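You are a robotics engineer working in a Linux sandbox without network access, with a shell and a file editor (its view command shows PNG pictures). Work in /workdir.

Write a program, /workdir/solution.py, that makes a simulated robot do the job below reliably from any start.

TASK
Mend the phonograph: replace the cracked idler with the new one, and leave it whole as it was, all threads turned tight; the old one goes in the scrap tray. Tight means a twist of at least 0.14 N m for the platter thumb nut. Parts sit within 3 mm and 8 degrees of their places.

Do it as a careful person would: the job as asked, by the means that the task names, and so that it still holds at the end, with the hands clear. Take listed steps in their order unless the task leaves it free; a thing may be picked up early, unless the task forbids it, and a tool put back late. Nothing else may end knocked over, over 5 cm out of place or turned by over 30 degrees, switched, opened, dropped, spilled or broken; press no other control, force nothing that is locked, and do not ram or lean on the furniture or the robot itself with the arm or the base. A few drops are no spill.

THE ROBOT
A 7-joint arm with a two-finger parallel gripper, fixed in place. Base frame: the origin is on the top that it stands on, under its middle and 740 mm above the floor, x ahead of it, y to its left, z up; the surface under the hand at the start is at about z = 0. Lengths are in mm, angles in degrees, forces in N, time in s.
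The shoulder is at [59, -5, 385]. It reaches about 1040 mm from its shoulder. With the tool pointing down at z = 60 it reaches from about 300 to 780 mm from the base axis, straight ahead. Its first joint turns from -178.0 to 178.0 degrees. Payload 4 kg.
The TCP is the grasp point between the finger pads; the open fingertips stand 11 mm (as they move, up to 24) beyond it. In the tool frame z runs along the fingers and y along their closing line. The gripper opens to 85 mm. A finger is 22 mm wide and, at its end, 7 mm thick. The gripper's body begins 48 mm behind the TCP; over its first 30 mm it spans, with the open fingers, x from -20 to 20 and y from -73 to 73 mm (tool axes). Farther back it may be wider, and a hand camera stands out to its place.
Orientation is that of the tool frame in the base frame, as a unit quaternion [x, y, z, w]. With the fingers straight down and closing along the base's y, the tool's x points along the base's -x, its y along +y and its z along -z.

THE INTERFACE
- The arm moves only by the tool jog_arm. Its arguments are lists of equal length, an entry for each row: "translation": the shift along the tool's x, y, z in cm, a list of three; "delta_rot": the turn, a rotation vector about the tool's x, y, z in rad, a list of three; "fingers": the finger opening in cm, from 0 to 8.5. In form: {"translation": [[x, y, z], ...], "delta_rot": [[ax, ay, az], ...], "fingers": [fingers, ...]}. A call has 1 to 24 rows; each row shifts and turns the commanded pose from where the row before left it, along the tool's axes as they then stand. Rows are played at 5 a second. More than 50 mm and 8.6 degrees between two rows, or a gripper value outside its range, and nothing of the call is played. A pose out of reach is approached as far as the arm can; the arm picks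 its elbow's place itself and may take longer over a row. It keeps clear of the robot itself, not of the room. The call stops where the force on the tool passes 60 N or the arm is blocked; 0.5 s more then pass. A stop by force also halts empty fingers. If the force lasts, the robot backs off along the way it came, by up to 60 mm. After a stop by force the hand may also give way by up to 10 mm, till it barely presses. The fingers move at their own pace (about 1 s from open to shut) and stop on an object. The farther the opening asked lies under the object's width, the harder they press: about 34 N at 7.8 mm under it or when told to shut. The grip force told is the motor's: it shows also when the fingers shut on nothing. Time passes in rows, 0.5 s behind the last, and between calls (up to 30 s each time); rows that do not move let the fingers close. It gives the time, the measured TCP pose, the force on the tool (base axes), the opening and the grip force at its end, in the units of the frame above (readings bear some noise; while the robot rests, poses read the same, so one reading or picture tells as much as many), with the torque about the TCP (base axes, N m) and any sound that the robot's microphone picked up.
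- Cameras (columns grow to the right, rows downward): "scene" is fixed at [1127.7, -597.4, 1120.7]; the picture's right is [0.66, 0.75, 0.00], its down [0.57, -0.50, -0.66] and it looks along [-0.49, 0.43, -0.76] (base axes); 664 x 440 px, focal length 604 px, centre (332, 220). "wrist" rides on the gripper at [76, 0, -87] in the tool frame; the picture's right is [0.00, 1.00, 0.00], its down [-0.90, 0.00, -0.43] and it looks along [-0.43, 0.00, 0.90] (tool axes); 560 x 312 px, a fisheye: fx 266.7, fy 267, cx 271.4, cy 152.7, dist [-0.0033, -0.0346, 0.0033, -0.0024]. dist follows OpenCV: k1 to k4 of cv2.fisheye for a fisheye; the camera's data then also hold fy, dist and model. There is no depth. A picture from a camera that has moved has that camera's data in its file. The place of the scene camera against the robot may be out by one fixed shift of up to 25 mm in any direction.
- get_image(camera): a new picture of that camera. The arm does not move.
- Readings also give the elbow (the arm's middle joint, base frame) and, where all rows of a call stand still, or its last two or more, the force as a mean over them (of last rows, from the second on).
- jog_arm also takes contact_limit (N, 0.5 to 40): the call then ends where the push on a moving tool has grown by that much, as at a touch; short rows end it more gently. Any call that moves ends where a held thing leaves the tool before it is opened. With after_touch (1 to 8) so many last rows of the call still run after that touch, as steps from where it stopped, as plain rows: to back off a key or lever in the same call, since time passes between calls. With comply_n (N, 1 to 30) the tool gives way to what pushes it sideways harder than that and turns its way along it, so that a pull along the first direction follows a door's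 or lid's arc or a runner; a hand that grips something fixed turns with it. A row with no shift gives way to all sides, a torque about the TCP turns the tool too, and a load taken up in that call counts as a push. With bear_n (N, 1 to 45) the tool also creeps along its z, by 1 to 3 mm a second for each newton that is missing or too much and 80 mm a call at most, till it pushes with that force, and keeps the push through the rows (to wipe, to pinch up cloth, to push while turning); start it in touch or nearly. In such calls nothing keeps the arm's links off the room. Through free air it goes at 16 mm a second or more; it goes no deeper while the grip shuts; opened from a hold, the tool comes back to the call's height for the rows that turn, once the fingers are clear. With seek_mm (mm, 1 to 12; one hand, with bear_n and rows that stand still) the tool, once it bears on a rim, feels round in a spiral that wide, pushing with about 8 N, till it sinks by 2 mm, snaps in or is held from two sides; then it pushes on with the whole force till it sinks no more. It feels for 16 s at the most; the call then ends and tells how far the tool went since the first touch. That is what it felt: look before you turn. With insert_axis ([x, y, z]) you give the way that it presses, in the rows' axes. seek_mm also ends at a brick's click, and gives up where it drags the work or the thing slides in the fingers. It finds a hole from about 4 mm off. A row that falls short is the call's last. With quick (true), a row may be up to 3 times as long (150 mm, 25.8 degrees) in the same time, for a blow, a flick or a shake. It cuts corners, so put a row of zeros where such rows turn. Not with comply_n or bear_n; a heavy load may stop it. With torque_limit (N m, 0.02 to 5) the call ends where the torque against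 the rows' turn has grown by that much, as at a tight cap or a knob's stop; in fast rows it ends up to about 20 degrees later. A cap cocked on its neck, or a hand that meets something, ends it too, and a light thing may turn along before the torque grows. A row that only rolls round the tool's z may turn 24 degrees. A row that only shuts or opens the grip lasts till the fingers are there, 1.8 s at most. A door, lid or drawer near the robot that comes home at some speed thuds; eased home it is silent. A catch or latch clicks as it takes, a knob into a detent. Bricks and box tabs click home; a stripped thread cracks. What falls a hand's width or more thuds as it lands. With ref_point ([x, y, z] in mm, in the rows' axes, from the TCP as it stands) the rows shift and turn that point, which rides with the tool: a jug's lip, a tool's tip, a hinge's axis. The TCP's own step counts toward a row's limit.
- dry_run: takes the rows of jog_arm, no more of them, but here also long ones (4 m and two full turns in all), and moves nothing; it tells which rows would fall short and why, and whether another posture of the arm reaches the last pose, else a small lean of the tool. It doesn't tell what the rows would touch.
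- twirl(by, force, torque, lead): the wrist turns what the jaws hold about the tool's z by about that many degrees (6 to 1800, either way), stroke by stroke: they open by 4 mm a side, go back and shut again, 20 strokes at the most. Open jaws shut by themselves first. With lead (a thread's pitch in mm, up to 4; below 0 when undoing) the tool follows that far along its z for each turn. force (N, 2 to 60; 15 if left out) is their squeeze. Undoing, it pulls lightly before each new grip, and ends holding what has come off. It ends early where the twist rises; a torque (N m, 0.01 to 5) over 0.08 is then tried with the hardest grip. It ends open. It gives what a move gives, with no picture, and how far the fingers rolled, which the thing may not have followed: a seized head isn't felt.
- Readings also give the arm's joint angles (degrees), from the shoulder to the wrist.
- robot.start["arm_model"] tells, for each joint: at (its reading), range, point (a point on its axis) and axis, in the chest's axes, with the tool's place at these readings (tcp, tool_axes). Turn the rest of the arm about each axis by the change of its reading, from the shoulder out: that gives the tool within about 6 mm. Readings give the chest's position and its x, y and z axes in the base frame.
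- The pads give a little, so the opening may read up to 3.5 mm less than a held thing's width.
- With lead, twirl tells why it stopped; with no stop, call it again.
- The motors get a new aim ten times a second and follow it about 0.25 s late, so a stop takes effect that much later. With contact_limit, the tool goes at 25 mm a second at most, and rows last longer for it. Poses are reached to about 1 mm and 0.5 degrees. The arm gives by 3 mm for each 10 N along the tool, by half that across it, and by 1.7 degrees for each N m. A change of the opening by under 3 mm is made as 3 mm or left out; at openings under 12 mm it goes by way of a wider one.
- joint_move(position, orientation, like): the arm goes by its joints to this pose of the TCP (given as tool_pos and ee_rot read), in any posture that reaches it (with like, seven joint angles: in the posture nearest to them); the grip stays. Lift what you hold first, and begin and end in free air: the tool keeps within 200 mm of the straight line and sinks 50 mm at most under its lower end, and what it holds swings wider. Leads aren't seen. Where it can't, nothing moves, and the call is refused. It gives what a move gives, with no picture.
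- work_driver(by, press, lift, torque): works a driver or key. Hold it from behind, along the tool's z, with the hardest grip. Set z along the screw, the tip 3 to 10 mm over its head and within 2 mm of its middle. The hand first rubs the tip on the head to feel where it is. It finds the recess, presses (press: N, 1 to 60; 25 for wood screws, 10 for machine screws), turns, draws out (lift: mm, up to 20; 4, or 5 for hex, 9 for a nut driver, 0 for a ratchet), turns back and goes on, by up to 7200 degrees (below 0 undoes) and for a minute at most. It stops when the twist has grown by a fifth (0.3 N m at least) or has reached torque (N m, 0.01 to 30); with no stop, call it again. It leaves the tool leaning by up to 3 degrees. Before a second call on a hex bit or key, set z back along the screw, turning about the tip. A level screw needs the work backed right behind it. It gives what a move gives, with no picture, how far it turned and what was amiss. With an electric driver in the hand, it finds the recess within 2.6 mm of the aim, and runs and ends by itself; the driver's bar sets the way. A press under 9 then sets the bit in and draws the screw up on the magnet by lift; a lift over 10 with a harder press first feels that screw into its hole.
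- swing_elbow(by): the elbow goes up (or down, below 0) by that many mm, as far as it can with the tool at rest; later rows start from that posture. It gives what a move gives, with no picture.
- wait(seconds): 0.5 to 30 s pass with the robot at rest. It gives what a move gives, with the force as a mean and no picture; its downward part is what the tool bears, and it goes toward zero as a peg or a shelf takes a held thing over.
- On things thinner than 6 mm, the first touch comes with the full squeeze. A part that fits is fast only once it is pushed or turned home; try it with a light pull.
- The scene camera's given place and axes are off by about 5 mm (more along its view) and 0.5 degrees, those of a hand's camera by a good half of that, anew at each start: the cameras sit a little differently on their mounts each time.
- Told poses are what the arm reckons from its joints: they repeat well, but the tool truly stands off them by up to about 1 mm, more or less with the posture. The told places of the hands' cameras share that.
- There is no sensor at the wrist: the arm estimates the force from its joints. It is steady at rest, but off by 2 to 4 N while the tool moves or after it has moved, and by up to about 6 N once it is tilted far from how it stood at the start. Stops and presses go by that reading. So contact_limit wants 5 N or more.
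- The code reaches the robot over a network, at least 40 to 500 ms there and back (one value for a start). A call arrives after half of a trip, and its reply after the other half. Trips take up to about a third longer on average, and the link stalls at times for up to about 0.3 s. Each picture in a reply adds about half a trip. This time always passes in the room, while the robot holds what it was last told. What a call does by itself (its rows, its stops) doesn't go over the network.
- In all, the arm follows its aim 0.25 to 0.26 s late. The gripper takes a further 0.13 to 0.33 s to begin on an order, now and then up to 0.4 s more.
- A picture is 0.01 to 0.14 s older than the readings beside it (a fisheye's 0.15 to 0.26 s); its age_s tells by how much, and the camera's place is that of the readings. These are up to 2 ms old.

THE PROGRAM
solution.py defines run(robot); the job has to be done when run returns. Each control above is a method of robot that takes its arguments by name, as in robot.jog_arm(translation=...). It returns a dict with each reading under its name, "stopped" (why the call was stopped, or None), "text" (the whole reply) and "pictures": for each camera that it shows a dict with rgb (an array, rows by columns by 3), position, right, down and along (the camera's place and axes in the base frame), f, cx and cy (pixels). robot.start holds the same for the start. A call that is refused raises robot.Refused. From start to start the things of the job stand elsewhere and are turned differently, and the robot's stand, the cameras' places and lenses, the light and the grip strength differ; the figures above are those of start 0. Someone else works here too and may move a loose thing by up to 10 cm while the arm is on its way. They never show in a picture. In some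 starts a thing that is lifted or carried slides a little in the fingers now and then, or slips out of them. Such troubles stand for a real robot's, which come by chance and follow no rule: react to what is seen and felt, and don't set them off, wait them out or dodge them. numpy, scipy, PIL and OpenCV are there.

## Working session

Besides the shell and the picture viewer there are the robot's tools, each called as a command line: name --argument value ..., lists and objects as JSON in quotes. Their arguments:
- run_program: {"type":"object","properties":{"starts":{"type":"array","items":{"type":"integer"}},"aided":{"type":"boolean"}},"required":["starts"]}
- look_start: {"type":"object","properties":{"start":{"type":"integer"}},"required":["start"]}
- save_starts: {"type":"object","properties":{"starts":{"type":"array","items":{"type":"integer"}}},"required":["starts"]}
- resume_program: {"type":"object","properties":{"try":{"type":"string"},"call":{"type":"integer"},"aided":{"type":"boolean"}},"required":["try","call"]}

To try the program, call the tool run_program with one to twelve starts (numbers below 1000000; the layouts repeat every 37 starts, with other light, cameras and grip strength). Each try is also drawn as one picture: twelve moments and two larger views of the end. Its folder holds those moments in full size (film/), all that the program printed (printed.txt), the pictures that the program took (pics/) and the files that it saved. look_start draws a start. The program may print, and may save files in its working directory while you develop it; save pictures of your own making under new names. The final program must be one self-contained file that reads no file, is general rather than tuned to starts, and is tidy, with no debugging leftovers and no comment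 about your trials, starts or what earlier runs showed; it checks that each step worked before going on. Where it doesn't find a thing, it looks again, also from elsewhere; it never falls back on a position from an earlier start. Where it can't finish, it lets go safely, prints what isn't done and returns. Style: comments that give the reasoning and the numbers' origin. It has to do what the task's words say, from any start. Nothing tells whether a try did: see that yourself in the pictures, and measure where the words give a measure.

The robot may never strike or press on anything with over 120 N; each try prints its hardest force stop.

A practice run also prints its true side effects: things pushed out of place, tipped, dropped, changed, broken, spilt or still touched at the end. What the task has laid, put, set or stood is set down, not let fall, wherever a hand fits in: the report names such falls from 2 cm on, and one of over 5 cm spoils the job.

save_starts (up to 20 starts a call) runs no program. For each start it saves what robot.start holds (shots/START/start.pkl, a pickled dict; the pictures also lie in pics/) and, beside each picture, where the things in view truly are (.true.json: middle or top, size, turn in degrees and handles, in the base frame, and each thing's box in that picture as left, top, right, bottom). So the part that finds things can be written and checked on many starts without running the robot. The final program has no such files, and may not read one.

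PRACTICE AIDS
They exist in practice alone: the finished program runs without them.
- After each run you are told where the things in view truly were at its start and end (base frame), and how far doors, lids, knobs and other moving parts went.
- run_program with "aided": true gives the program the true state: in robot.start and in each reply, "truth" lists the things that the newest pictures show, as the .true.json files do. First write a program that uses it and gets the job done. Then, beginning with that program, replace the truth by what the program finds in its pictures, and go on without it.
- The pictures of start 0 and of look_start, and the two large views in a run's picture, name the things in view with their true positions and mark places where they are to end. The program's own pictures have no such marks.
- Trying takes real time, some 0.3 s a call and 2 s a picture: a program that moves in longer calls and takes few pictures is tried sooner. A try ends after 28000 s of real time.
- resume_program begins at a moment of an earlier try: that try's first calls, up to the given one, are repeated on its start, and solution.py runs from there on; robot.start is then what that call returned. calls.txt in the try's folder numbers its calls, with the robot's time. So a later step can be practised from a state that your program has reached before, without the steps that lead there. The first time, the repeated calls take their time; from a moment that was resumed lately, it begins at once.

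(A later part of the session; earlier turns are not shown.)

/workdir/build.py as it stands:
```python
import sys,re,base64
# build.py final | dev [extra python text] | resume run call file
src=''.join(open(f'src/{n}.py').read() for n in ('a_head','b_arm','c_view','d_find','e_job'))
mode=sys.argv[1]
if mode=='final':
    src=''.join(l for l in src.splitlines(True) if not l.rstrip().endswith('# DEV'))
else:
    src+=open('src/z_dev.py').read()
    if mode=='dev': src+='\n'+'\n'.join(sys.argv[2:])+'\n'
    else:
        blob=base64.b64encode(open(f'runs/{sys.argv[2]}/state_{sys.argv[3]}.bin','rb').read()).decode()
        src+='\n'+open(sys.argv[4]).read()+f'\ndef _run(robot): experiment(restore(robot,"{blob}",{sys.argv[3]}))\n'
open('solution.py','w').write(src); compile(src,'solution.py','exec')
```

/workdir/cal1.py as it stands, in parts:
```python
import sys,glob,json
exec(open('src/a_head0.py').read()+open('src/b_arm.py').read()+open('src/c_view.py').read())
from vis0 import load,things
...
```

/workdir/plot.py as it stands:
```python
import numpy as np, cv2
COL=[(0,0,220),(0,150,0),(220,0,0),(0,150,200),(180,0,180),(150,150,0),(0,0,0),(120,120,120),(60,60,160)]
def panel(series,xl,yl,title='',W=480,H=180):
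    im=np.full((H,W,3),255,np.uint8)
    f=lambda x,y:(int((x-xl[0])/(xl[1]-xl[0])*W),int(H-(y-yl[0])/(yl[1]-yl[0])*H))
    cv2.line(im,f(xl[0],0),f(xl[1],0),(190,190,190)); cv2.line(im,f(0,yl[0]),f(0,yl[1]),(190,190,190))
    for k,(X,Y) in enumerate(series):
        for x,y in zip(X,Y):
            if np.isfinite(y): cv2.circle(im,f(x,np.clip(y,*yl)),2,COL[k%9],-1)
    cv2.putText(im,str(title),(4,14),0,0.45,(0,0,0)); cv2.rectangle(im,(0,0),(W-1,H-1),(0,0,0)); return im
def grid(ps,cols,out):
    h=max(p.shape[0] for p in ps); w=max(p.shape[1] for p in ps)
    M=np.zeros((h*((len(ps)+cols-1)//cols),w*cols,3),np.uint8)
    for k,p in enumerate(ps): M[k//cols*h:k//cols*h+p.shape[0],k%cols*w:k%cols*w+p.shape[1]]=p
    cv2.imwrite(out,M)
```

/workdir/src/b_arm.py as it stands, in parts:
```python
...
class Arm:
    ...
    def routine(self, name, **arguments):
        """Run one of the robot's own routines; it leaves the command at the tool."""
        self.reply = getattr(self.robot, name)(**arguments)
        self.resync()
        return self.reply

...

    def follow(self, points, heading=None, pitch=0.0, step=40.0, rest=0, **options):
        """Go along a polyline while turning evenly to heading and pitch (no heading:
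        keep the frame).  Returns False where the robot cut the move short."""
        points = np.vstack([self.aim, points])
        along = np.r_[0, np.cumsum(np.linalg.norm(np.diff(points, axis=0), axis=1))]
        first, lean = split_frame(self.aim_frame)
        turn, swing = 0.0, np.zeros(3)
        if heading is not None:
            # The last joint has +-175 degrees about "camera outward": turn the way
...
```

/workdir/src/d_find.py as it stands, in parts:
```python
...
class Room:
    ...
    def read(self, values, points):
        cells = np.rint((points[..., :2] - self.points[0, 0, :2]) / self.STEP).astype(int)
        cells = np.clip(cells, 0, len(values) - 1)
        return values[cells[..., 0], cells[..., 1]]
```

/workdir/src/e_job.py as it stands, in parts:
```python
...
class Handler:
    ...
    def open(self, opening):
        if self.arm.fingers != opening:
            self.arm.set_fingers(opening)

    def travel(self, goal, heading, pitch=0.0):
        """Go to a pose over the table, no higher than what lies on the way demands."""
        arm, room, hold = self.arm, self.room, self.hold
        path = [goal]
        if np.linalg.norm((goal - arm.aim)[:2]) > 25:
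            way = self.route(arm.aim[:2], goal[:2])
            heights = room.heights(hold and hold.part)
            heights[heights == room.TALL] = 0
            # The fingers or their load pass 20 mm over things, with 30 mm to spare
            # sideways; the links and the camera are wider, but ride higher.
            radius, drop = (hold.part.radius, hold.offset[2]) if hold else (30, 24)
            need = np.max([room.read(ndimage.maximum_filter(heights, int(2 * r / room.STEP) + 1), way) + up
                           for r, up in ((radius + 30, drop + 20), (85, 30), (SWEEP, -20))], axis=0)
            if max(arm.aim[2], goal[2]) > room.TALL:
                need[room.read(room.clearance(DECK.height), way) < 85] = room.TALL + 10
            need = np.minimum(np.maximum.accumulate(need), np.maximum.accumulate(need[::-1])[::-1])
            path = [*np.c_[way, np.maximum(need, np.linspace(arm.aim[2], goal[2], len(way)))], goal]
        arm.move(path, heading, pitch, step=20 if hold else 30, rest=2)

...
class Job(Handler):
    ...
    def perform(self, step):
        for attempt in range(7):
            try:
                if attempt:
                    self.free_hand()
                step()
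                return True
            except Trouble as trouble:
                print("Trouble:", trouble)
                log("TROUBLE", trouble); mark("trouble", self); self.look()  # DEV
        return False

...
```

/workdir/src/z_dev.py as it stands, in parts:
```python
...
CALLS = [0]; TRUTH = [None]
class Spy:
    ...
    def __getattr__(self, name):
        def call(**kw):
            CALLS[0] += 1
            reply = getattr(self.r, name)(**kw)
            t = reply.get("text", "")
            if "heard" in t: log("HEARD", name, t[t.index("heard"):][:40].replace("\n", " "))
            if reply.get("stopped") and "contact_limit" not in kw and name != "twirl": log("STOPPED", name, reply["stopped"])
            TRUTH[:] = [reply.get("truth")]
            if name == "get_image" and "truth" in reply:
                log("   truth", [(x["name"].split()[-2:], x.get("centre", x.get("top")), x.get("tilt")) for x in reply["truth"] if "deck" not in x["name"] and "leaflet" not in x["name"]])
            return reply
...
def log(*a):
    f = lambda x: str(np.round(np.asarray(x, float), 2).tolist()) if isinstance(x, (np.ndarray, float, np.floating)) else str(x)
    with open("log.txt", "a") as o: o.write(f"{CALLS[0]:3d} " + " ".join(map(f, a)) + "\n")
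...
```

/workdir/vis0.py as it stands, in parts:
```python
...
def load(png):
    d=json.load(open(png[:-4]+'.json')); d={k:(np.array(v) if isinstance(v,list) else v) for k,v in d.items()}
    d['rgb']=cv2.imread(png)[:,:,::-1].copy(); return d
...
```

View /workdir/runs/021_start10/film.png

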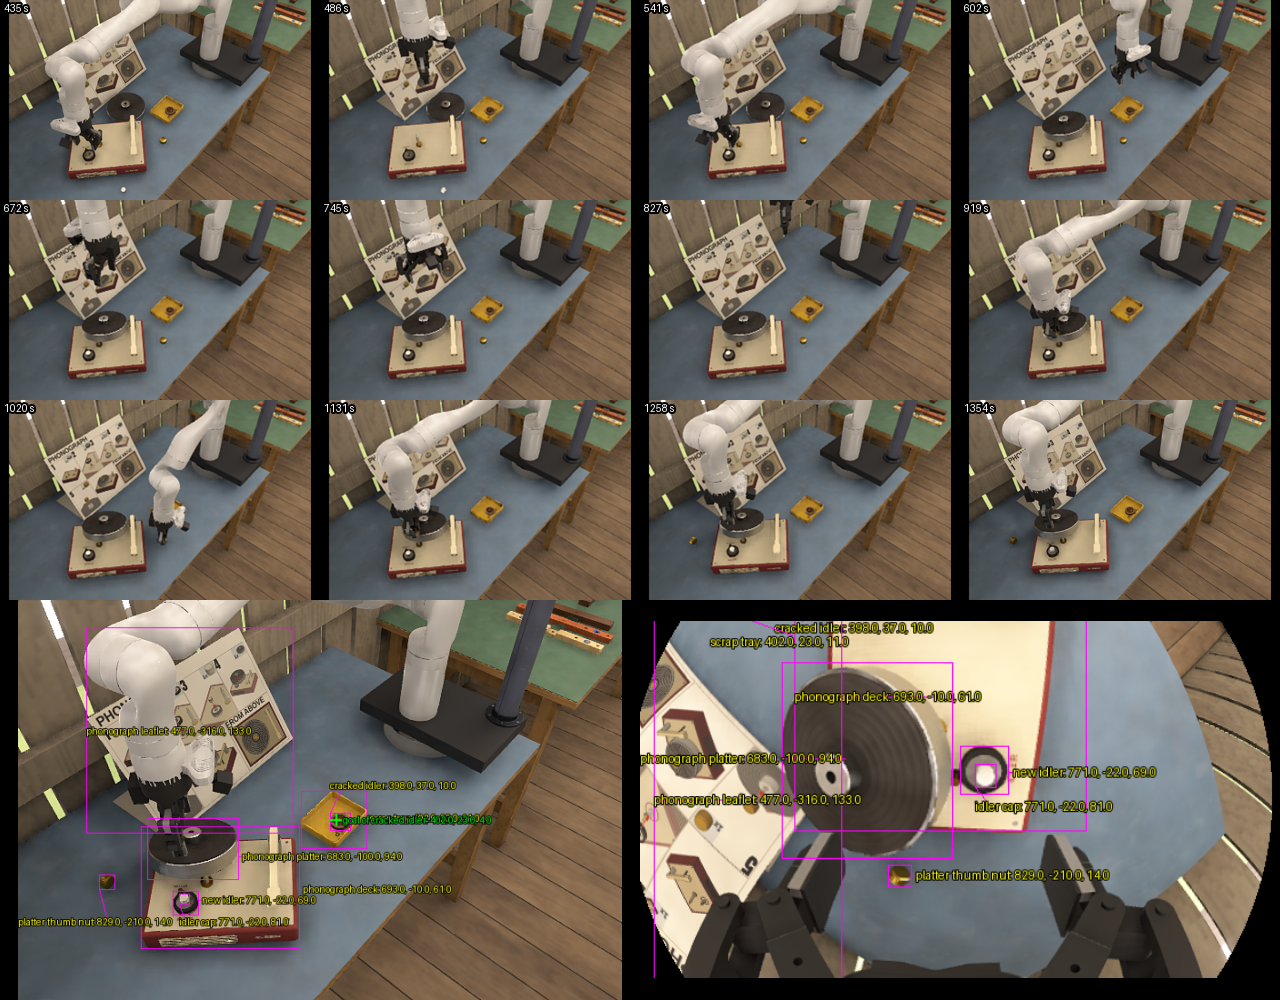

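View /workdir/v/a.png

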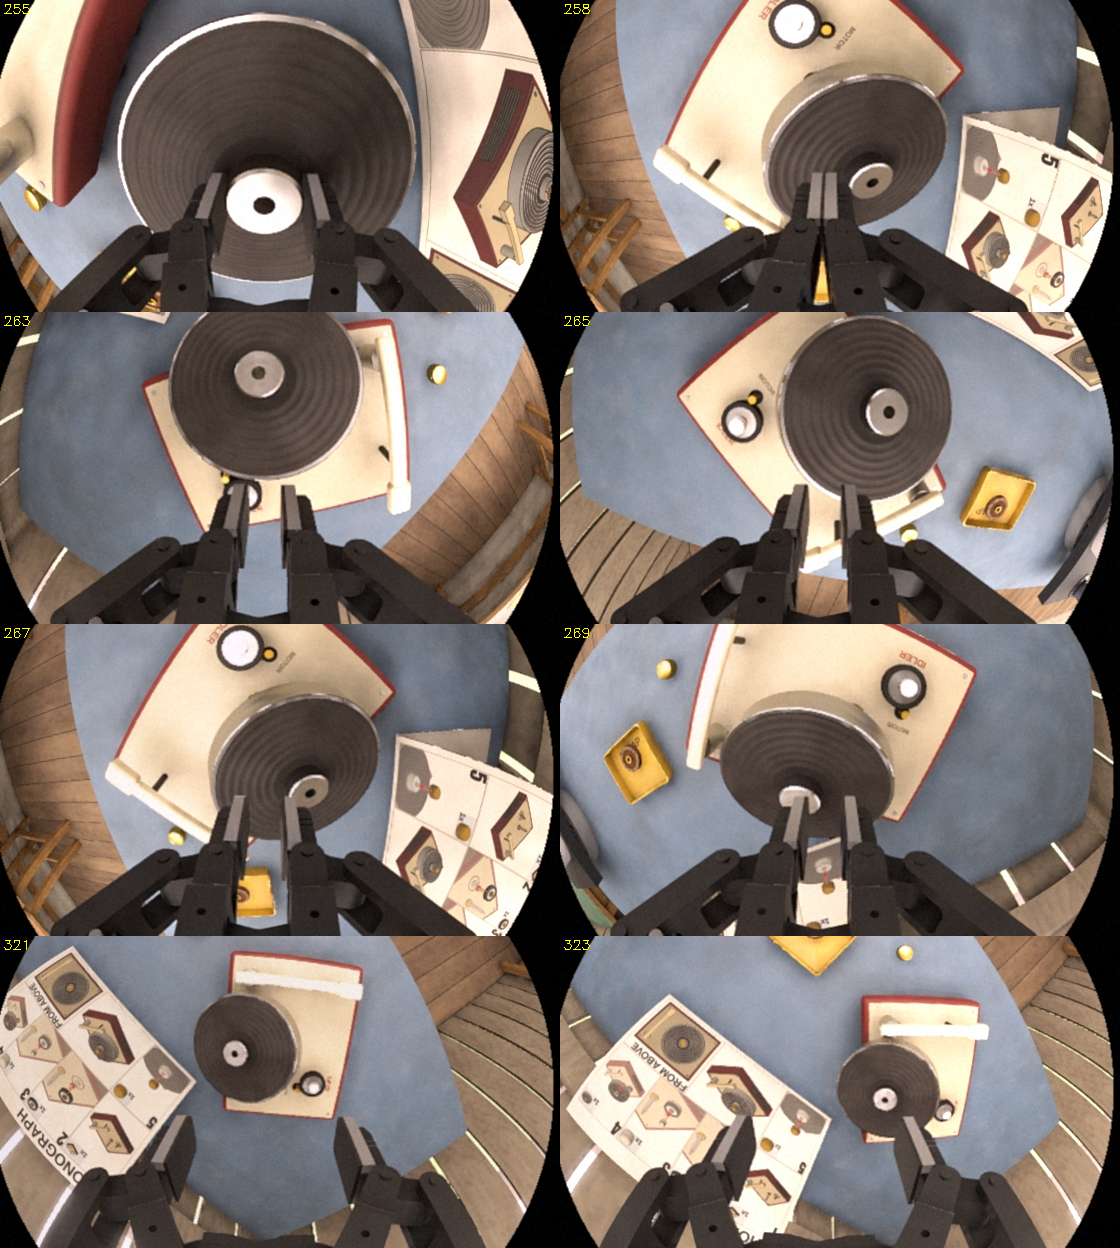

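```bash
cd /workdir && python - <<'E'
import re
p='src/b_arm.py'; s=open(p).read()
s=s.replace('''    def follow(self, points,''','''    def raise_elbow(self):
        """Rolls of the hand let the elbow wander aside, towards the wall and the leaflet."""
        if abs(self.reply["joint angles"][2]) > 30:
            self.routine("swing_elbow", by=200)

    def follow(self, points,''')
open(p,'w').write(s)
p='src/e_job.py'; s=open(p).read()
s=s.replace('''        path = [goal]
        if np.linalg.norm((goal - arm.aim)[:2]) > 25:
''','''        path = [goal]
        if np.linalg.norm((goal - arm.aim)[:2]) > 25:
            arm.raise_elbow()
''')
open(p,'w').write(s)
p='src/z_dev.py'; s=open(p).read()
s=s.replace('''            t = reply.get("text", "")
''','''            t = reply.get("text", "")
            if "tool_pos" in reply:
                with open("trace.txt", "a") as o: o.write(f"{CALLS[0]} {name} t={reply['time_s']} p={reply['tool_pos']} j={reply['joint angles']} e={reply['elbow']} f={reply['wrist_force']} m={reply['moment']} w={reply['grip_width']} g={reply['grip_force']} {reply['stopped'] or ''}\\n")
''')
s=s.replace('''            TRUTH[:] = [reply.get("truth")]''','''            TRUTH[:] = [reply.get("truth")]
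            if CALLS[0] > 700: raise RuntimeError("too many calls")''')
open(p,'w').write(s)
E
sed -i 's/for attempt in range(7):/for attempt in range(4):/' src/e_job.py
python build.py dev && echo ok
```

```text
ok
```

run_program --starts '[2,4,5,6,7,8,9,11,12,13,14,31]' --aided true

```text
start 2: the program ran to its end; ended at 600 s after 303 calls; force stops 0; side effects: none; picture: runs/022_start2/film.png
truly, at the start (base frame, mm): phonograph deck middle [417.0, -46.0, 61.0], turned -32.0 degrees; new idler middle [818.0, -90.0, 6.0], turned -136.0 degrees; phonograph platter middle [392.0, -30.0, 87.0], turned -32.0 degrees; platter thumb nut middle [392.0, -30.0, 120.0], turned -32.0 degrees; scrap tray top [690.0, -127.0, 4.0], turned 170.0 degrees; scrap tray middle [690.0, -127.0, 11.0], turned 170.0 degrees
truly, at the end (base frame, mm): phonograph deck middle [417.0, -46.0, 61.0], turned -32.0 degrees; phonograph platter middle [392.0, -30.0, 87.0], turned -32.0 degrees; platter thumb nut middle [535.0, 95.0, 9.0], turned -72.0 degrees; cracked idler middle [693.0, -128.0, 10.0], turned -75.0 degrees; scrap tray top [691.0, -127.0, 4.0], turned 170.0 degrees; phonograph leaflet middle [628.0, 317.0, 133.0], turned -2.0 degrees; scrap tray middle [691.0, -127.0, 11.0], turned 170.0 degrees
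Trouble: a move fell short: out of reach
Trouble: a move fell short: out of reach
Trouble: a move fell short: out of reach
Trouble: a move fell short: out of reach
Not done: start the thumb nut, tighten the thumb nut

start 4: the program ran to its end; ended at 650 s after 329 calls; force stops 0; side effects: none; picture: runs/022_start4/film.png
truly, at the start (base frame, mm): phonograph deck middle [386.0, 30.0, 61.0], turned 3.0 degrees; new idler middle [665.0, -37.0, 6.0], turned -138.0 degrees; phonograph platter middle [356.0, 28.0, 87.0], turned 3.0 degrees; platter thumb nut middle [356.0, 28.0, 120.0], turned 3.0 degrees; scrap tray top [706.0, 96.0, 4.0], turned 25.0 degrees
truly, at the end (base frame, mm): phonograph deck middle [386.0, 30.0, 61.0], turned 3.0 degrees; phonograph platter middle [356.0, 28.0, 87.0], turned 3.0 degrees; platter thumb nut middle [356.0, 28.0, 120.0], turned 78.0 degrees; cracked idler middle [710.0, 96.0, 10.0], turned 124.0 degrees; scrap tray top [707.0, 96.0, 4.0], turned 25.0 degrees; phonograph leaflet middle [384.0, 320.0, 133.0], turned 0.0 degrees; scrap tray middle [707.0, 96.0, 11.0], turned 25.0 degrees
Trouble: the new idler slid in the fingers
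Trouble: a move fell short: stopped in row 16: the held thing left the tool; the commanded pose is now the measured one
The phonograph is mended.

start 5: the program ran to its end; ended at 438 s after 208 calls; force stops 0; side effects: none; picture: runs/022_start5/film.png
truly, at the start (base frame, mm): phonograph deck middle [435.0, 56.0, 61.0], turned 33.0 degrees; new idler middle [592.0, 222.0, 6.0], turned -10.0 degrees; phonograph platter middle [410.0, 40.0, 87.0], turned 33.0 degrees; platter thumb nut middle [410.0, 40.0, 120.0], turned 33.0 degrees; scrap tray top [692.0, 370.0, 4.0], turned 10.0 degrees
truly, at the end (base frame, mm): phonograph deck middle [434.0, 56.0, 61.0], turned 33.0 degrees; new idler middle [448.0, 55.0, 64.0], turned -81.0 degrees; phonograph platter middle [115.0, -271.0, 24.0], turned -67.0 degrees; idler cap middle [294.0, -146.0, 6.0], turned -5.0 degrees; platter thumb nut middle [286.0, 176.0, 9.0], turned -11.0 degrees; cracked idler middle [692.0, 369.0, 10.0], turned 146.0 degrees; scrap tray top [692.0, 370.0, 4.0], turned 10.0 degrees
Trouble: a move fell short: stopped in row 20: the held thing left the tool; the commanded pose is now the measured one
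Trouble: a move fell short: out of reach
Trouble: a move fell short: out of reach
Trouble: a move fell short: out of reach
Not done: fit the new idler, fit the cap, fit the platter, start the thumb nut, tighten the thumb nut

start 6: the program ran to its end; ended at 555 s after 266 calls; force stops 0; side effects: none; picture: runs/022_start6/film.png
truly, at the start (base frame, mm): phonograph deck middle [418.0, 84.0, 61.0], turned -11.0 degrees; new idler middle [658.0, 44.0, 6.0], turned -75.0 degrees; phonograph platter middle [388.0, 90.0, 87.0], turned -11.0 degrees; platter thumb nut middle [388.0, 90.0, 120.0], turned -11.0 degrees; scrap tray top [799.0, 75.0, 4.0], turned 32.0 degrees
truly, at the end (base frame, mm): phonograph deck middle [418.0, 85.0, 61.0], turned -11.0 degrees; new idler middle [346.0, 49.0, 69.0], turned -28.0 degrees; phonograph platter middle [66.0, 365.0, 24.0], turned 33.0 degrees; idler cap middle [347.0, 49.0, 81.0], turned -11.0 degrees; platter thumb nut middle [651.0, 144.0, 9.0], turned -71.0 degrees; cracked idler middle [801.0, 76.0, 10.0], turned -57.0 degrees; scrap tray top [799.0, 75.0, 4.0], turned 32.0 degrees; phonograph leaflet middle [439.0, 408.0, 133.0], turned 5.0 degrees
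Trouble: the platter slid in the fingers
Trouble: the platter slid in the fingers
Trouble: the platter slid in the fingers
Trouble: the platter slid in the fingers
Not done: fit the platter, start the thumb nut, tighten the thumb nut

start 7: the program ran to its end; ended at 583 s after 310 calls; force stops 0; side effects: none; picture: runs/022_start7/film.png
truly, at the start (base frame, mm): phonograph deck middle [444.0, -70.0, 61.0], turned 18.0 degrees; new idler middle [833.0, -90.0, 6.0], turned 24.0 degrees; phonograph platter middle [416.0, -79.0, 87.0], turned 18.0 degrees; platter thumb nut middle [416.0, -79.0, 120.0], turned 18.0 degrees; scrap tray top [716.0, -37.0, 4.0], turned -4.0 degrees
truly, at the end (base frame, mm): phonograph deck middle [444.0, -69.0, 61.0], turned 18.0 degrees; phonograph platter middle [415.0, -78.0, 87.0], turned 19.0 degrees; platter thumb nut middle [246.0, -207.0, 9.0], turned 159.0 degrees; cracked idler middle [718.0, -37.0, 10.0], turned 114.0 degrees; scrap tray top [716.0, -37.0, 4.0], turned -4.0 degrees
Trouble: a move fell short: out of reach
Trouble: a move fell short: out of reach
Trouble: a move fell short: out of reach
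Trouble: a move fell short: out of reach
Not done: start the thumb nut, tighten the thumb nut

start 8: the program ran to its end; ended at 598 s after 302 calls; force stops 0; side effects: none; picture: runs/022_start8/film.png
truly, at the start (base frame, mm): phonograph deck middle [385.0, 264.0, 61.0], turned 21.0 degrees; new idler middle [648.0, 369.0, 6.0], turned 179.0 degrees; phonograph platter middle [357.0, 253.0, 87.0], turned 21.0 degrees; platter thumb nut middle [357.0, 253.0, 120.0], turned 21.0 degrees; scrap tray top [624.0, 567.0, 4.0], turned 15.0 degrees
truly, at the end (base frame, mm): phonograph deck middle [385.0, 264.0, 61.0], turned 21.0 degrees; phonograph platter middle [357.0, 253.0, 87.0], turned 25.0 degrees; platter thumb nut middle [357.0, 253.0, 120.0], turned 94.0 degrees; cracked idler middle [625.0, 569.0, 10.0], turned -18.0 degrees; scrap tray top [624.0, 567.0, 4.0], turned 15.0 degrees; phonograph leaflet middle [236.0, 524.0, 133.0], turned 51.0 degrees
The phonograph is mended.

start 9: the program ran to its end; ended at 956 s after 520 calls; force stops 0; side effects: ph platter is still touched; picture: runs/022_start9/film.png
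truly, at the start (base frame, mm): phonograph deck middle [274.0, 308.0, 61.0], turned 33.0 degrees; new idler middle [544.0, 461.0, 6.0], turned 164.0 degrees; phonograph platter middle [249.0, 291.0, 87.0], turned 33.0 degrees; platter thumb nut middle [249.0, 291.0, 120.0], turned 33.0 degrees; scrap tray top [459.0, 525.0, 4.0], turned 47.0 degrees; phonograph leaflet middle [14.0, 497.0, 133.0], turned 37.0 degrees
truly, at the end (base frame, mm): phonograph deck middle [274.0, 308.0, 61.0], turned 33.0 degrees; new idler middle [544.0, 461.0, 6.0], turned 164.0 degrees; phonograph platter middle [-28.0, 266.0, 80.0], turned 82.0 degrees; idler cap middle [248.0, 233.0, 81.0], turned 33.0 degrees; platter thumb nut middle [465.0, 394.0, 9.0], turned -36.0 degrees; cracked idler middle [248.0, 233.0, 69.0], turned 33.0 degrees; scrap tray top [459.0, 525.0, 4.0], turned 47.0 degrees; phonograph leaflet middle [14.0, 497.0, 133.0], turned 37.0 degrees
Trouble: a move fell short: stopped in row 22: the arm was blocked (forearm on the robot's body); the commanded pose is now the measured one
Trouble: the platter cannot be made out
Trouble: the platter cannot be made out
Trouble: the platter cannot be made out
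Not done: take off the platter, find the cracked idler, take off the cap, scrap the cracked idler, fit the new idler, fit the cap, fit the platter, start the thumb nut, tighten the thumb nut

start 11: the program ran to its end; ended at 654 s after 368 calls; force stops 0; side effects: none; picture: runs/022_start11/film.png
truly, at the start (base frame, mm): phonograph deck middle [375.0, -9.0, 61.0], turned 4.0 degrees; new idler middle [869.0, -76.0, 6.0], turned -25.0 degrees; phonograph platter middle [345.0, -12.0, 87.0], turned 4.0 degrees; platter thumb nut middle [345.0, -12.0, 120.0], turned 4.0 degrees; scrap tray top [703.0, -67.0, 4.0], turned -93.0 degrees; scrap tray middle [703.0, -67.0, 11.0], turned -93.0 degrees
truly, at the end (base frame, mm): phonograph deck middle [375.0, -9.0, 61.0], turned 4.0 degrees; phonograph platter middle [344.0, -11.0, 87.0], turned 7.0 degrees; platter thumb nut middle [345.0, -12.0, 120.0], turned 81.0 degrees; cracked idler middle [702.0, -69.0, 10.0], turned 111.0 degrees; scrap tray top [703.0, -67.0, 4.0], turned -93.0 degrees; phonograph leaflet middle [575.0, 303.0, 133.0], turned 1.0 degrees; scrap tray middle [703.0, -67.0, 11.0], turned -93.0 degrees
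Trouble: a move fell short: stopped in row 12: the held thing left the tool; the commanded pose is now the measured one
The phonograph is mended.

start 12: the program ran to its end; ended at 413 s after 218 calls; force stops 0; side effects: none; picture: runs/022_start12/film.png
truly, at the start (base frame, mm): phonograph deck middle [491.0, 41.0, 61.0], turned 41.0 degrees; new idler middle [775.0, -35.0, 6.0], turned -7.0 degrees; phonograph platter middle [469.0, 22.0, 87.0], turned 41.0 degrees; platter thumb nut middle [469.0, 22.0, 120.0], turned 41.0 degrees; scrap tray top [756.0, 120.0, 4.0], turned -15.0 degrees
truly, at the end (base frame, mm): phonograph deck middle [491.0, 41.0, 61.0], turned 41.0 degrees; new idler middle [775.0, -35.0, 6.0], turned -7.0 degrees; phonograph platter middle [469.0, 21.0, 87.0], turned 40.0 degrees; platter thumb nut middle [424.0, 46.0, 104.0], turned 115.0 degrees; scrap tray top [756.0, 120.0, 4.0], turned -15.0 degrees; scrap tray middle [756.0, 120.0, 11.0], turned -15.0 degrees; phonograph leaflet middle [520.0, 350.0, 133.0], turned -7.0 degrees
Trouble: a move fell short: stopped in row 6: the held thing left the tool; the commanded pose is now the measured one
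Trouble: the thumb nut is not to be seen
Trouble: the thumb nut is not to be seen
Trouble: the thumb nut is not to be seen
Not done: take off the thumb nut, take off the platter, find the cracked idler, take off the cap, scrap the cracked idler, fit the new idler, fit the cap, fit the platter, start the thumb nut, tighten the thumb nut

start 13: the program ran to its end; ended at 662 s after 333 calls; force stops 0; side effects: none; picture: runs/022_start13/film.png
truly, at the start (base frame, mm): phonograph deck middle [485.0, -20.0, 61.0], turned -3.0 degrees; new idler middle [690.0, -208.0, 6.0], turned -45.0 degrees; phonograph platter middle [455.0, -18.0, 87.0], turned -3.0 degrees; platter thumb nut middle [455.0, -18.0, 120.0], turned -3.0 degrees; scrap tray top [833.0, -14.0, 4.0], turned 27.0 degrees
truly, at the end (base frame, mm): phonograph deck middle [485.0, -19.0, 61.0], turned -4.0 degrees; phonograph platter middle [455.0, -18.0, 87.0], turned -11.0 degrees; platter thumb nut middle [456.0, -17.0, 120.0], turned 74.0 degrees; cracked idler middle [833.0, -15.0, 10.0], turned -64.0 degrees; scrap tray top [833.0, -14.0, 4.0], turned 27.0 degrees; phonograph leaflet middle [606.0, 252.0, 133.0], turned 0.0 degrees
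The phonograph is mended.

start 14: the program ran to its end; ended at 930 s after 519 calls; force stops 1, the hardest at 115 N; side effects: ph platter is still touched; picture: runs/022_start14/film.png
truly, at the start (base frame, mm): phonograph deck middle [314.0, 355.0, 61.0], turned 45.0 degrees; new idler middle [538.0, 393.0, 6.0], turned 73.0 degrees; phonograph platter middle [293.0, 334.0, 87.0], turned 45.0 degrees; platter thumb nut middle [293.0, 334.0, 120.0], turned 45.0 degrees; scrap tray top [528.0, 600.0, 4.0], turned 66.0 degrees; phonograph leaflet middle [91.0, 518.0, 133.0], turned 41.0 degrees
truly, at the end (base frame, mm): phonograph deck middle [314.0, 355.0, 61.0], turned 45.0 degrees; new idler middle [538.0, 393.0, 6.0], turned 73.0 degrees; phonograph platter middle [8.0, 274.0, 76.0], turned 133.0 degrees; idler cap middle [303.0, 277.0, 81.0], turned 45.0 degrees; platter thumb nut middle [441.0, 221.0, 9.0], turned -44.0 degrees; cracked idler middle [303.0, 277.0, 69.0], turned 45.0 degrees; scrap tray top [528.0, 600.0, 4.0], turned 66.0 degrees; phonograph leaflet middle [86.0, 527.0, 133.0], turned 38.0 degrees
Trouble: a move fell short: stopped in row 24: the force on the tool passed its limit at 115 N (the readings are from after the stop); the commanded pose is now the measured one
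Trouble: the platter cannot be made out
Trouble: the platter cannot be made out
Trouble: the platter cannot be made out
Not done: take off the platter, find the cracked idler, take off the cap, scrap the cracked idler, fit the new idler, fit the cap, fit the platter, start the thumb nut, tighten the thumb nut

start 31: the program ran to its end; ended at 558 s after 304 calls; force stops 0; side effects: none; picture: runs/022_start31/film.png
truly, at the start (base frame, mm): phonograph deck middle [407.0, 62.0, 61.0], turned -5.0 degrees; new idler middle [396.0, -97.0, 6.0], turned -106.0 degrees; phonograph platter middle [377.0, 65.0, 87.0], turned -5.0 degrees; platter thumb nut middle [377.0, 65.0, 120.0], turned -5.0 degrees; scrap tray top [663.0, -44.0, 4.0], turned 106.0 degrees
truly, at the end (base frame, mm): phonograph deck middle [407.0, 63.0, 61.0], turned -5.0 degrees; phonograph platter middle [377.0, 65.0, 87.0], turned -1.0 degrees; platter thumb nut middle [377.0, 65.0, 120.0], turned 68.0 degrees; cracked idler middle [666.0, -44.0, 10.0], turned -67.0 degrees; scrap tray top [663.0, -44.0, 4.0], turned 106.0 degrees; phonograph leaflet middle [503.0, 346.0, 133.0], turned 4.0 degrees; scrap tray middle [663.0, -44.0, 11.0], turned 106.0 degrees
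The phonograph is mended.
```

```bash
cd /workdir && cat > lg.sh <<'E'
#!/bin/bash
# lg.sh run [from] [to]
grep -v truth runs/$1/log.txt | sed 's/stopped in row \([0-9]*\): \(.\{0,40\}\).*/STOP\1 \2/' | awk -v a=${2:-0} -v b=${3:-9999} '($1+0)>=a && ($1+0)<=b' | cut -c1-${W:-170}
E
chmod +x lg.sh; echo 14; ./lg.sh 022_start14 60 130; echo 9; ./lg.sh 022_start9 60 130
```

```text
14
 66 stroke [293.9, 334.3, 141.5] [6.2, -6.0, -0.6] 0.04 27.9 42.6 139.4
 73 stroke [293.2, 334.3, 141.4] [2.4, -5.7, -1.2] 0.0 27.5 42.6 153.9
 80 stroke [293.7, 334.4, 143.1] [4.0, -3.3, -1.2] 0.07 27.5 42.4 168.3
 87 stroke [293.0, 334.2, 143.1] [1.0, -5.3, 0.2] -0.09 27.9 42.6 182.7
 94 stroke [292.9, 334.6, 143.5] [2.9, -3.8, -1.8] 0.03 27.5 42.7 197.2
 99 lower thumb nut [440.24, 219.35, -0.2] [-2.1, -2.3, 0.5] 27.5 STOP13 the force on the tool changed by as much
103 measure thumb nut [440.91, 220.7, 0.0] 0.95 last [440.24, 219.35, 0.0] tcp [441.0, 219.0, 80.7] [42.9, 47.6, 19.6, 108.9, -31.4, 28.8, 28.5]
103 == take off the platter t= 214.8
106 measure deck [292.59, 333.9, 0.0] 0.98 last [292.49, 334.39, 0.0] tcp [292.2, 334.4, 175.5] [70.4, 33.2, 21.7, 112.8, -19.3, 37.6, 18.8]
108 grip platter [292.4, 334.0, 120.0] 37.1 [-0.1, -2.4, -0.7] 41.9
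111 STOPPED jog_arm STOP24 the force on the tool passed its limit a
111 TROUBLE a move fell short: STOP24 the force on the tool passed its limit a
111 == trouble t= 235.3
125 best platter 0.43 [-9.55, 254.69, 0.0]
9
 66 stroke [251.0, 292.5, 140.9] [0.7, -3.2, 0.9] -0.19 27.7 34.9 142.2
 73 stroke [250.7, 292.3, 141.9] [6.5, 0.3, 1.6] -0.25 28.1 34.7 156.7
 80 stroke [249.7, 292.1, 141.9] [2.8, -2.6, 2.0] -0.25 27.7 34.9 171.2
 87 stroke [249.9, 292.1, 143.0] [2.1, 0.0, 1.1] -0.12 28.1 34.7 185.3
 94 stroke [248.8, 292.1, 143.8] [3.2, 1.3, 3.0] -0.23 27.7 34.9 199.7
 99 lower thumb nut [465.52, 394.59, 0.1] [-1.5, 1.4, 0.1] 27.7 STOP13 the force on the tool changed by as much
103 measure thumb nut [466.13, 394.46, 0.0] 0.89 last [465.52, 394.59, 0.0] tcp [465.7, 395.5, 80.4] [52.3, 56.9, 15.0, 80.3, -17.7, 45.4, 12.7]
103 == take off the platter t= 217.2
106 measure deck [249.94, 292.44, 0.0] 0.95 last [249.62, 292.17, 0.0] tcp [249.5, 292.4, 175.9] [66.6, 27.4, 12.8, 123.6, -11.8, 29.9, 11.8]
108 grip platter [249.3, 292.6, 120.1] 38.0 [3.0, 2.0, -1.0] 35.0
111 STOPPED jog_arm STOP22 the arm was blocked (forearm on the robo
111 TROUBLE a move fell short: STOP22 the arm was blocked (forearm on the robo
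111 == trouble t= 238.1
126 best platter 0.39 [-41.79, 246.0, 0.0]
```

```bash
cd /workdir && python mm.py v/a.png 3 1 runs/022_start14/room.png runs/022_start9/room.png runs/022_start6/room.png runs/022_start14/film/0[23]*.png runs/022_start9/film/02*.png 2>&1 | tail -1; cat mm.py
```

```text
import sys
from PIL import Image,ImageDraw
# mm.py out cols scale files...
out,cols,sc=sys.argv[1],int(sys.argv[2]),float(sys.argv[3]); fs=sys.argv[4:]
ims=[Image.open(f).convert('RGB') for f in fs]
ims=[i.resize((int(i.width*sc),int(i.height*sc)),Image.BICUBIC) for i in ims]
w=max(i.width for i in ims);h=max(i.height for i in ims)
M=Image.new('RGB',(w*cols,h*((len(ims)+cols-1)//cols)))
for k,(i,f) in enumerate(zip(ims,fs)):
    ImageDraw.Draw(i).text((5,5),f.replace('runs/','').replace('/pics',''),fill=(255,255,0)); M.paste(i,((k%cols)*w,(k//cols)*h))
M.save(out)
```

View /workdir/v/a.png

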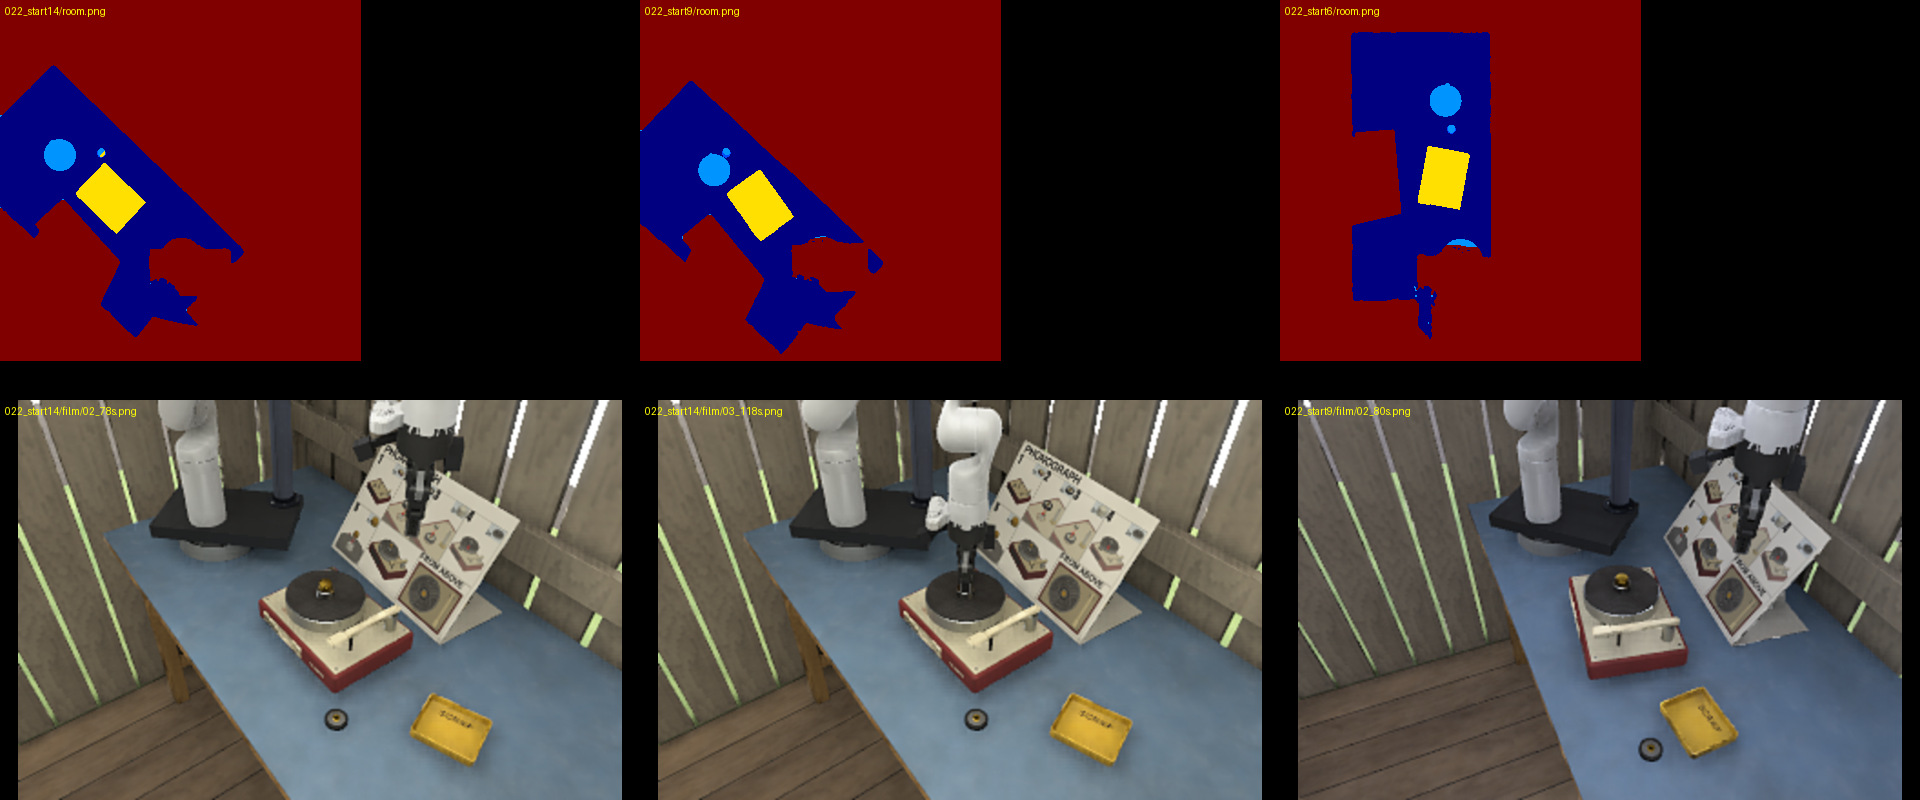

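```bash
cd /workdir && grep -E "^(10[89]|11[0-6]) " runs/022_start14/trace.txt | cut -c1-260; grep -E "^(10[89]|11[0-6]) " runs/022_start9/trace.txt | cut -c1-260; for s in 2 7 5; do echo $s; grep -B3 -m1 TROUBLE runs/022_start$s/log.txt | grep -v truth | cut -c1-200; done
```

```text
108 jog_arm t=225.0 p=[292.4, 334.0, 120.0] j=[66.9, 39.9, 17.0, 114.6, -22.8, 28.8, 21.7] e=[171.9, 247.0, 705.9] f=[-0.1, -2.4, -0.7] m=[0.37, 0.05, 0.06] w=37.1 g=41.9 
110 jog_arm t=228.5 p=[293.0, 334.5, 187.4] j=[71.1, 31.9, 22.7, 112.1, -18.6, 39.6, 18.2] e=[138.0, 210.1, 741.1] f=[-1.0, -3.5, -7.3] m=[0.54, -0.13, -0.04] w=37.1 g=42.4 
111 jog_arm t=235.3 p=[-20.8, 285.7, 124.1] j=[97.7, 33.1, -13.5, 136.4, 47.5, 13.1, -13.1] e=[35.1, 227.0, 738.2] f=[-5.9, 1.8, 20.1] m=[0.36, -0.09, -0.02] w=0.0 g=33.2 stopped in row 24: the force on the tool passed its limit at 115 N (the readings are from
113 jog_arm t=237.8 p=[-20.8, 285.4, 124.6] j=[97.2, 33.0, -13.8, 136.4, 47.3, 13.0, -12.7] e=[37.0, 227.1, 738.2] f=[0.2, -3.4, 0.2] m=[0.57, 0.01, 0.03] w=16.0 g=0.1 
114 jog_arm t=238.8 p=[-15.9, 281.4, 171.7] j=[84.0, 26.5, -29.5, 134.0, 36.1, 25.5, -2.0] e=[86.1, 182.9, 763.0] f=[-1.2, -3.2, -2.3] m=[0.49, -0.06, 0.03] w=16.0 g=0.0 
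115 jog_arm t=241.4 p=[198.0, 288.1, 225.2] j=[40.3, 21.3, -30.5, 123.7, 17.2, 39.4, 18.9] e=[178.0, 92.1, 777.7] f=[-0.9, -2.1, 0.2] m=[0.29, -0.22, -0.05] w=16.0 g=0.0 
116 jog_arm t=245.2 p=[196.6, 289.0, 226.7] j=[21.0, 31.4, -60.5, 122.9, 38.2, 47.8, 103.4] e=[262.8, 69.0, 747.0] f=[1.7, -2.7, -2.7] m=[0.46, 0.23, 0.03] w=16.0 g=0.0 
108 jog_arm t=227.4 p=[249.3, 292.6, 120.1] j=[63.3, 35.7, 8.5, 125.5, -14.6, 19.6, 14.2] e=[176.0, 217.2, 726.0] f=[3.0, 2.0, -1.0] m=[-0.45, 0.21, 0.01] w=38.0 g=35.0 
110 jog_arm t=231.1 p=[249.8, 293.1, 187.2] j=[67.8, 25.9, 14.4, 122.9, -11.6, 32.4, 11.8] e=[135.0, 169.0, 763.0] f=[1.4, 0.4, -5.1] m=[-0.15, 0.25, -0.33] w=38.0 g=34.6 
111 jog_arm t=238.1 p=[-32.9, 273.1, 135.6] j=[95.9, 31.4, -19.7, 137.1, 49.3, 16.3, -47.3] e=[44.0, 216.9, 744.9] f=[3.8, 3.5, -3.9] m=[-0.77, 0.3, -0.34] w=0.0 g=23.6 stopped in row 22: the arm was blocked (forearm on the robot's body); the commanded pose is
113 jog_arm t=239.7 p=[-30.5, 271.9, 135.9] j=[95.7, 31.1, -19.2, 137.7, 49.5, 15.6, -47.6] e=[44.0, 215.0, 746.2] f=[0.9, 0.3, 0.6] m=[-0.24, 0.03, -0.24] w=16.0 g=0.1 
114 jog_arm t=240.8 p=[-30.0, 271.9, 191.5] j=[81.7, 23.3, -36.2, 134.4, 34.6, 28.4, -33.6] e=[90.1, 160.0, 772.9] f=[0.8, 0.5, -1.3] m=[-0.21, -0.06, -0.23] w=16.0 g=0.1 
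115 swing_elbow t=241.7 p=[-30.2, 271.8, 191.6] j=[81.5, 23.4, -36.4, 134.3, 34.5, 28.6, -33.4] e=[90.9, 161.0, 772.0] f=[-0.1, -0.1, -0.9] m=[-0.1, -0.17, -0.22] w=16.0 g=0.0 
116 jog_arm t=244.2 p=[159.8, 304.7, 229.8] j=[44.8, 21.1, -33.8, 123.7, 18.1, 39.8, -14.7] e=[168.9, 100.0, 779.0] f=[1.9, 0.3, -1.2] m=[-0.08, 0.21, -0.19] w=16.0 g=0.1 
2
245 measure thumb nut [659.36, 115.99, 0.0] 0.95 last [659.0, 115.73, 0.0] tcp [658.8, 115.7, 81.2] [-5.6, 66.5, -36.7, 68.4, -139.4, -57.2, 155.3]
247 grip thumb nut [659.0, 115.9, 26.1] 27.6 [-1.7, -0.5, -1.1] 34.1
251 TROUBLE a move fell short: out of reach
7
241 measure thumb nut [245.03, -205.13, 0.0] 0.81 last [245.0, -205.35, 0.0] tcp [244.9, -205.9, 81.2] [-48.1, 40.5, -0.2, 138.8, -154.2, -0.9, 34.1]
243 grip thumb nut [245.3, -205.3, 26.3] 27.5 [0.5, -0.1, 1.1] 32.9
247 TROUBLE a move fell short: out of reach
5
165 HEARD jog_arm heard: thud stopped in row 20: the held 
165 STOPPED jog_arm stopped in row 20: the held thing left the tool; the commanded pose is now the measured one
165 TROUBLE a move fell short: stopped in row 20: the held thing left the tool; the commanded pose is now the measured one
```

```bash
cd /workdir && cat > tr.py <<'E'
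import re,numpy as np
def trace(run):
    out=[]
    for l in open(f'runs/{run}/trace.txt'):
        m=re.match(r'(\d+) (\w+) t=(\S+) p=(\[.*?\]) j=(\[.*?\]) e=(\[.*?\]) f=(\[.*?\]) m=(\[.*?\]) w=(\S+) g=(\S+) ?(.*)',l)
        out.append(dict(n=int(m[1]),name=m[2],t=float(m[3]),p=np.array(eval(m[4])),j=np.array(eval(m[5])),e=np.array(eval(m[6])),f=np.array(eval(m[7])),m=np.array(eval(m[8])),w=float(m[9]),g=float(m[10]),stop=m[11]))
    return out
E
cat > pj.py <<'E'
import sys,cv2
from tr import *
from plot import grid as mont
ims=[]
for r in sys.argv[1:]:
    T=trace(r); im=np.full((260,640,3),255,np.uint8); N=max(t['n'] for t in T)
    X=lambda n:int(n/max(N,330)*630)+5; Y=lambda a:int(130-a*0.66)
    for a in(-180,-90,0,90,180): cv2.line(im,(0,Y(a)),(640,Y(a)),(200,200,200))
    for k,c in((2,(0,160,0)),(4,(255,0,0)),(5,(0,0,255)),(6,(170,170,170))):
        cv2.polylines(im,[np.array([(X(t['n']),Y(t['j'][k])) for t in T])],False,c,1)
    for t in T:
        if t['name']=='swing_elbow': cv2.circle(im,(X(t['n']),250),3,(0,160,0),-1)
    cv2.putText(im,r+' j3 green j5 blue j6 red',(5,12),0,.4,(0,0,0)); ims.append(im)
mont(ims,3,'v/a.png')
E
python pj.py 022_start{2,4,5,6,7,8,11,13,31}; python - <<'E'
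import pickle
d=pickle.load(open('/workdir/shots/0/start.pkl','rb'))
for k,v in d['arm_model'].items(): print(k,v)
E
```

```text
at [-15.91, 27.45, 28.85, 77.65, -13.15, 78.18, -135.3]
range [[-175.0, 175.0], [-126.0, 126.0], [-175.0, 175.0], [2.0, 145.0], [-175.0, 175.0], [-117.0, 117.0], [-175.0, 175.0]]
point [[60.0, 0.0, -128.3], [58.5, -5.2, 0.0], [150.1, -37.9, 186.7], [247.5, -59.9, 372.0], [396.7, -198.7, 327.9], [470.5, -271.5, 306.2], [470.6, -271.4, 138.8]]
axis [[0.0, 0.0, 1.0], [0.2741, 0.9617, 0.0], [-0.4434, 0.1264, -0.8874], [0.6519, 0.7249, -0.2225], [-0.6957, 0.6885, 0.2047], [0.7034, 0.7108, 0.0002], [-0.0002, -0.0001, 1.0]]
slides [False, False, False, False, False, False, False]
tcp [470.7, -271.4, -3.3]
tool_axes [[-1.0, 0.0, -0.0002], [0.0, 1.0, 0.0001], [0.0002, 0.0001, -1.0]]
```

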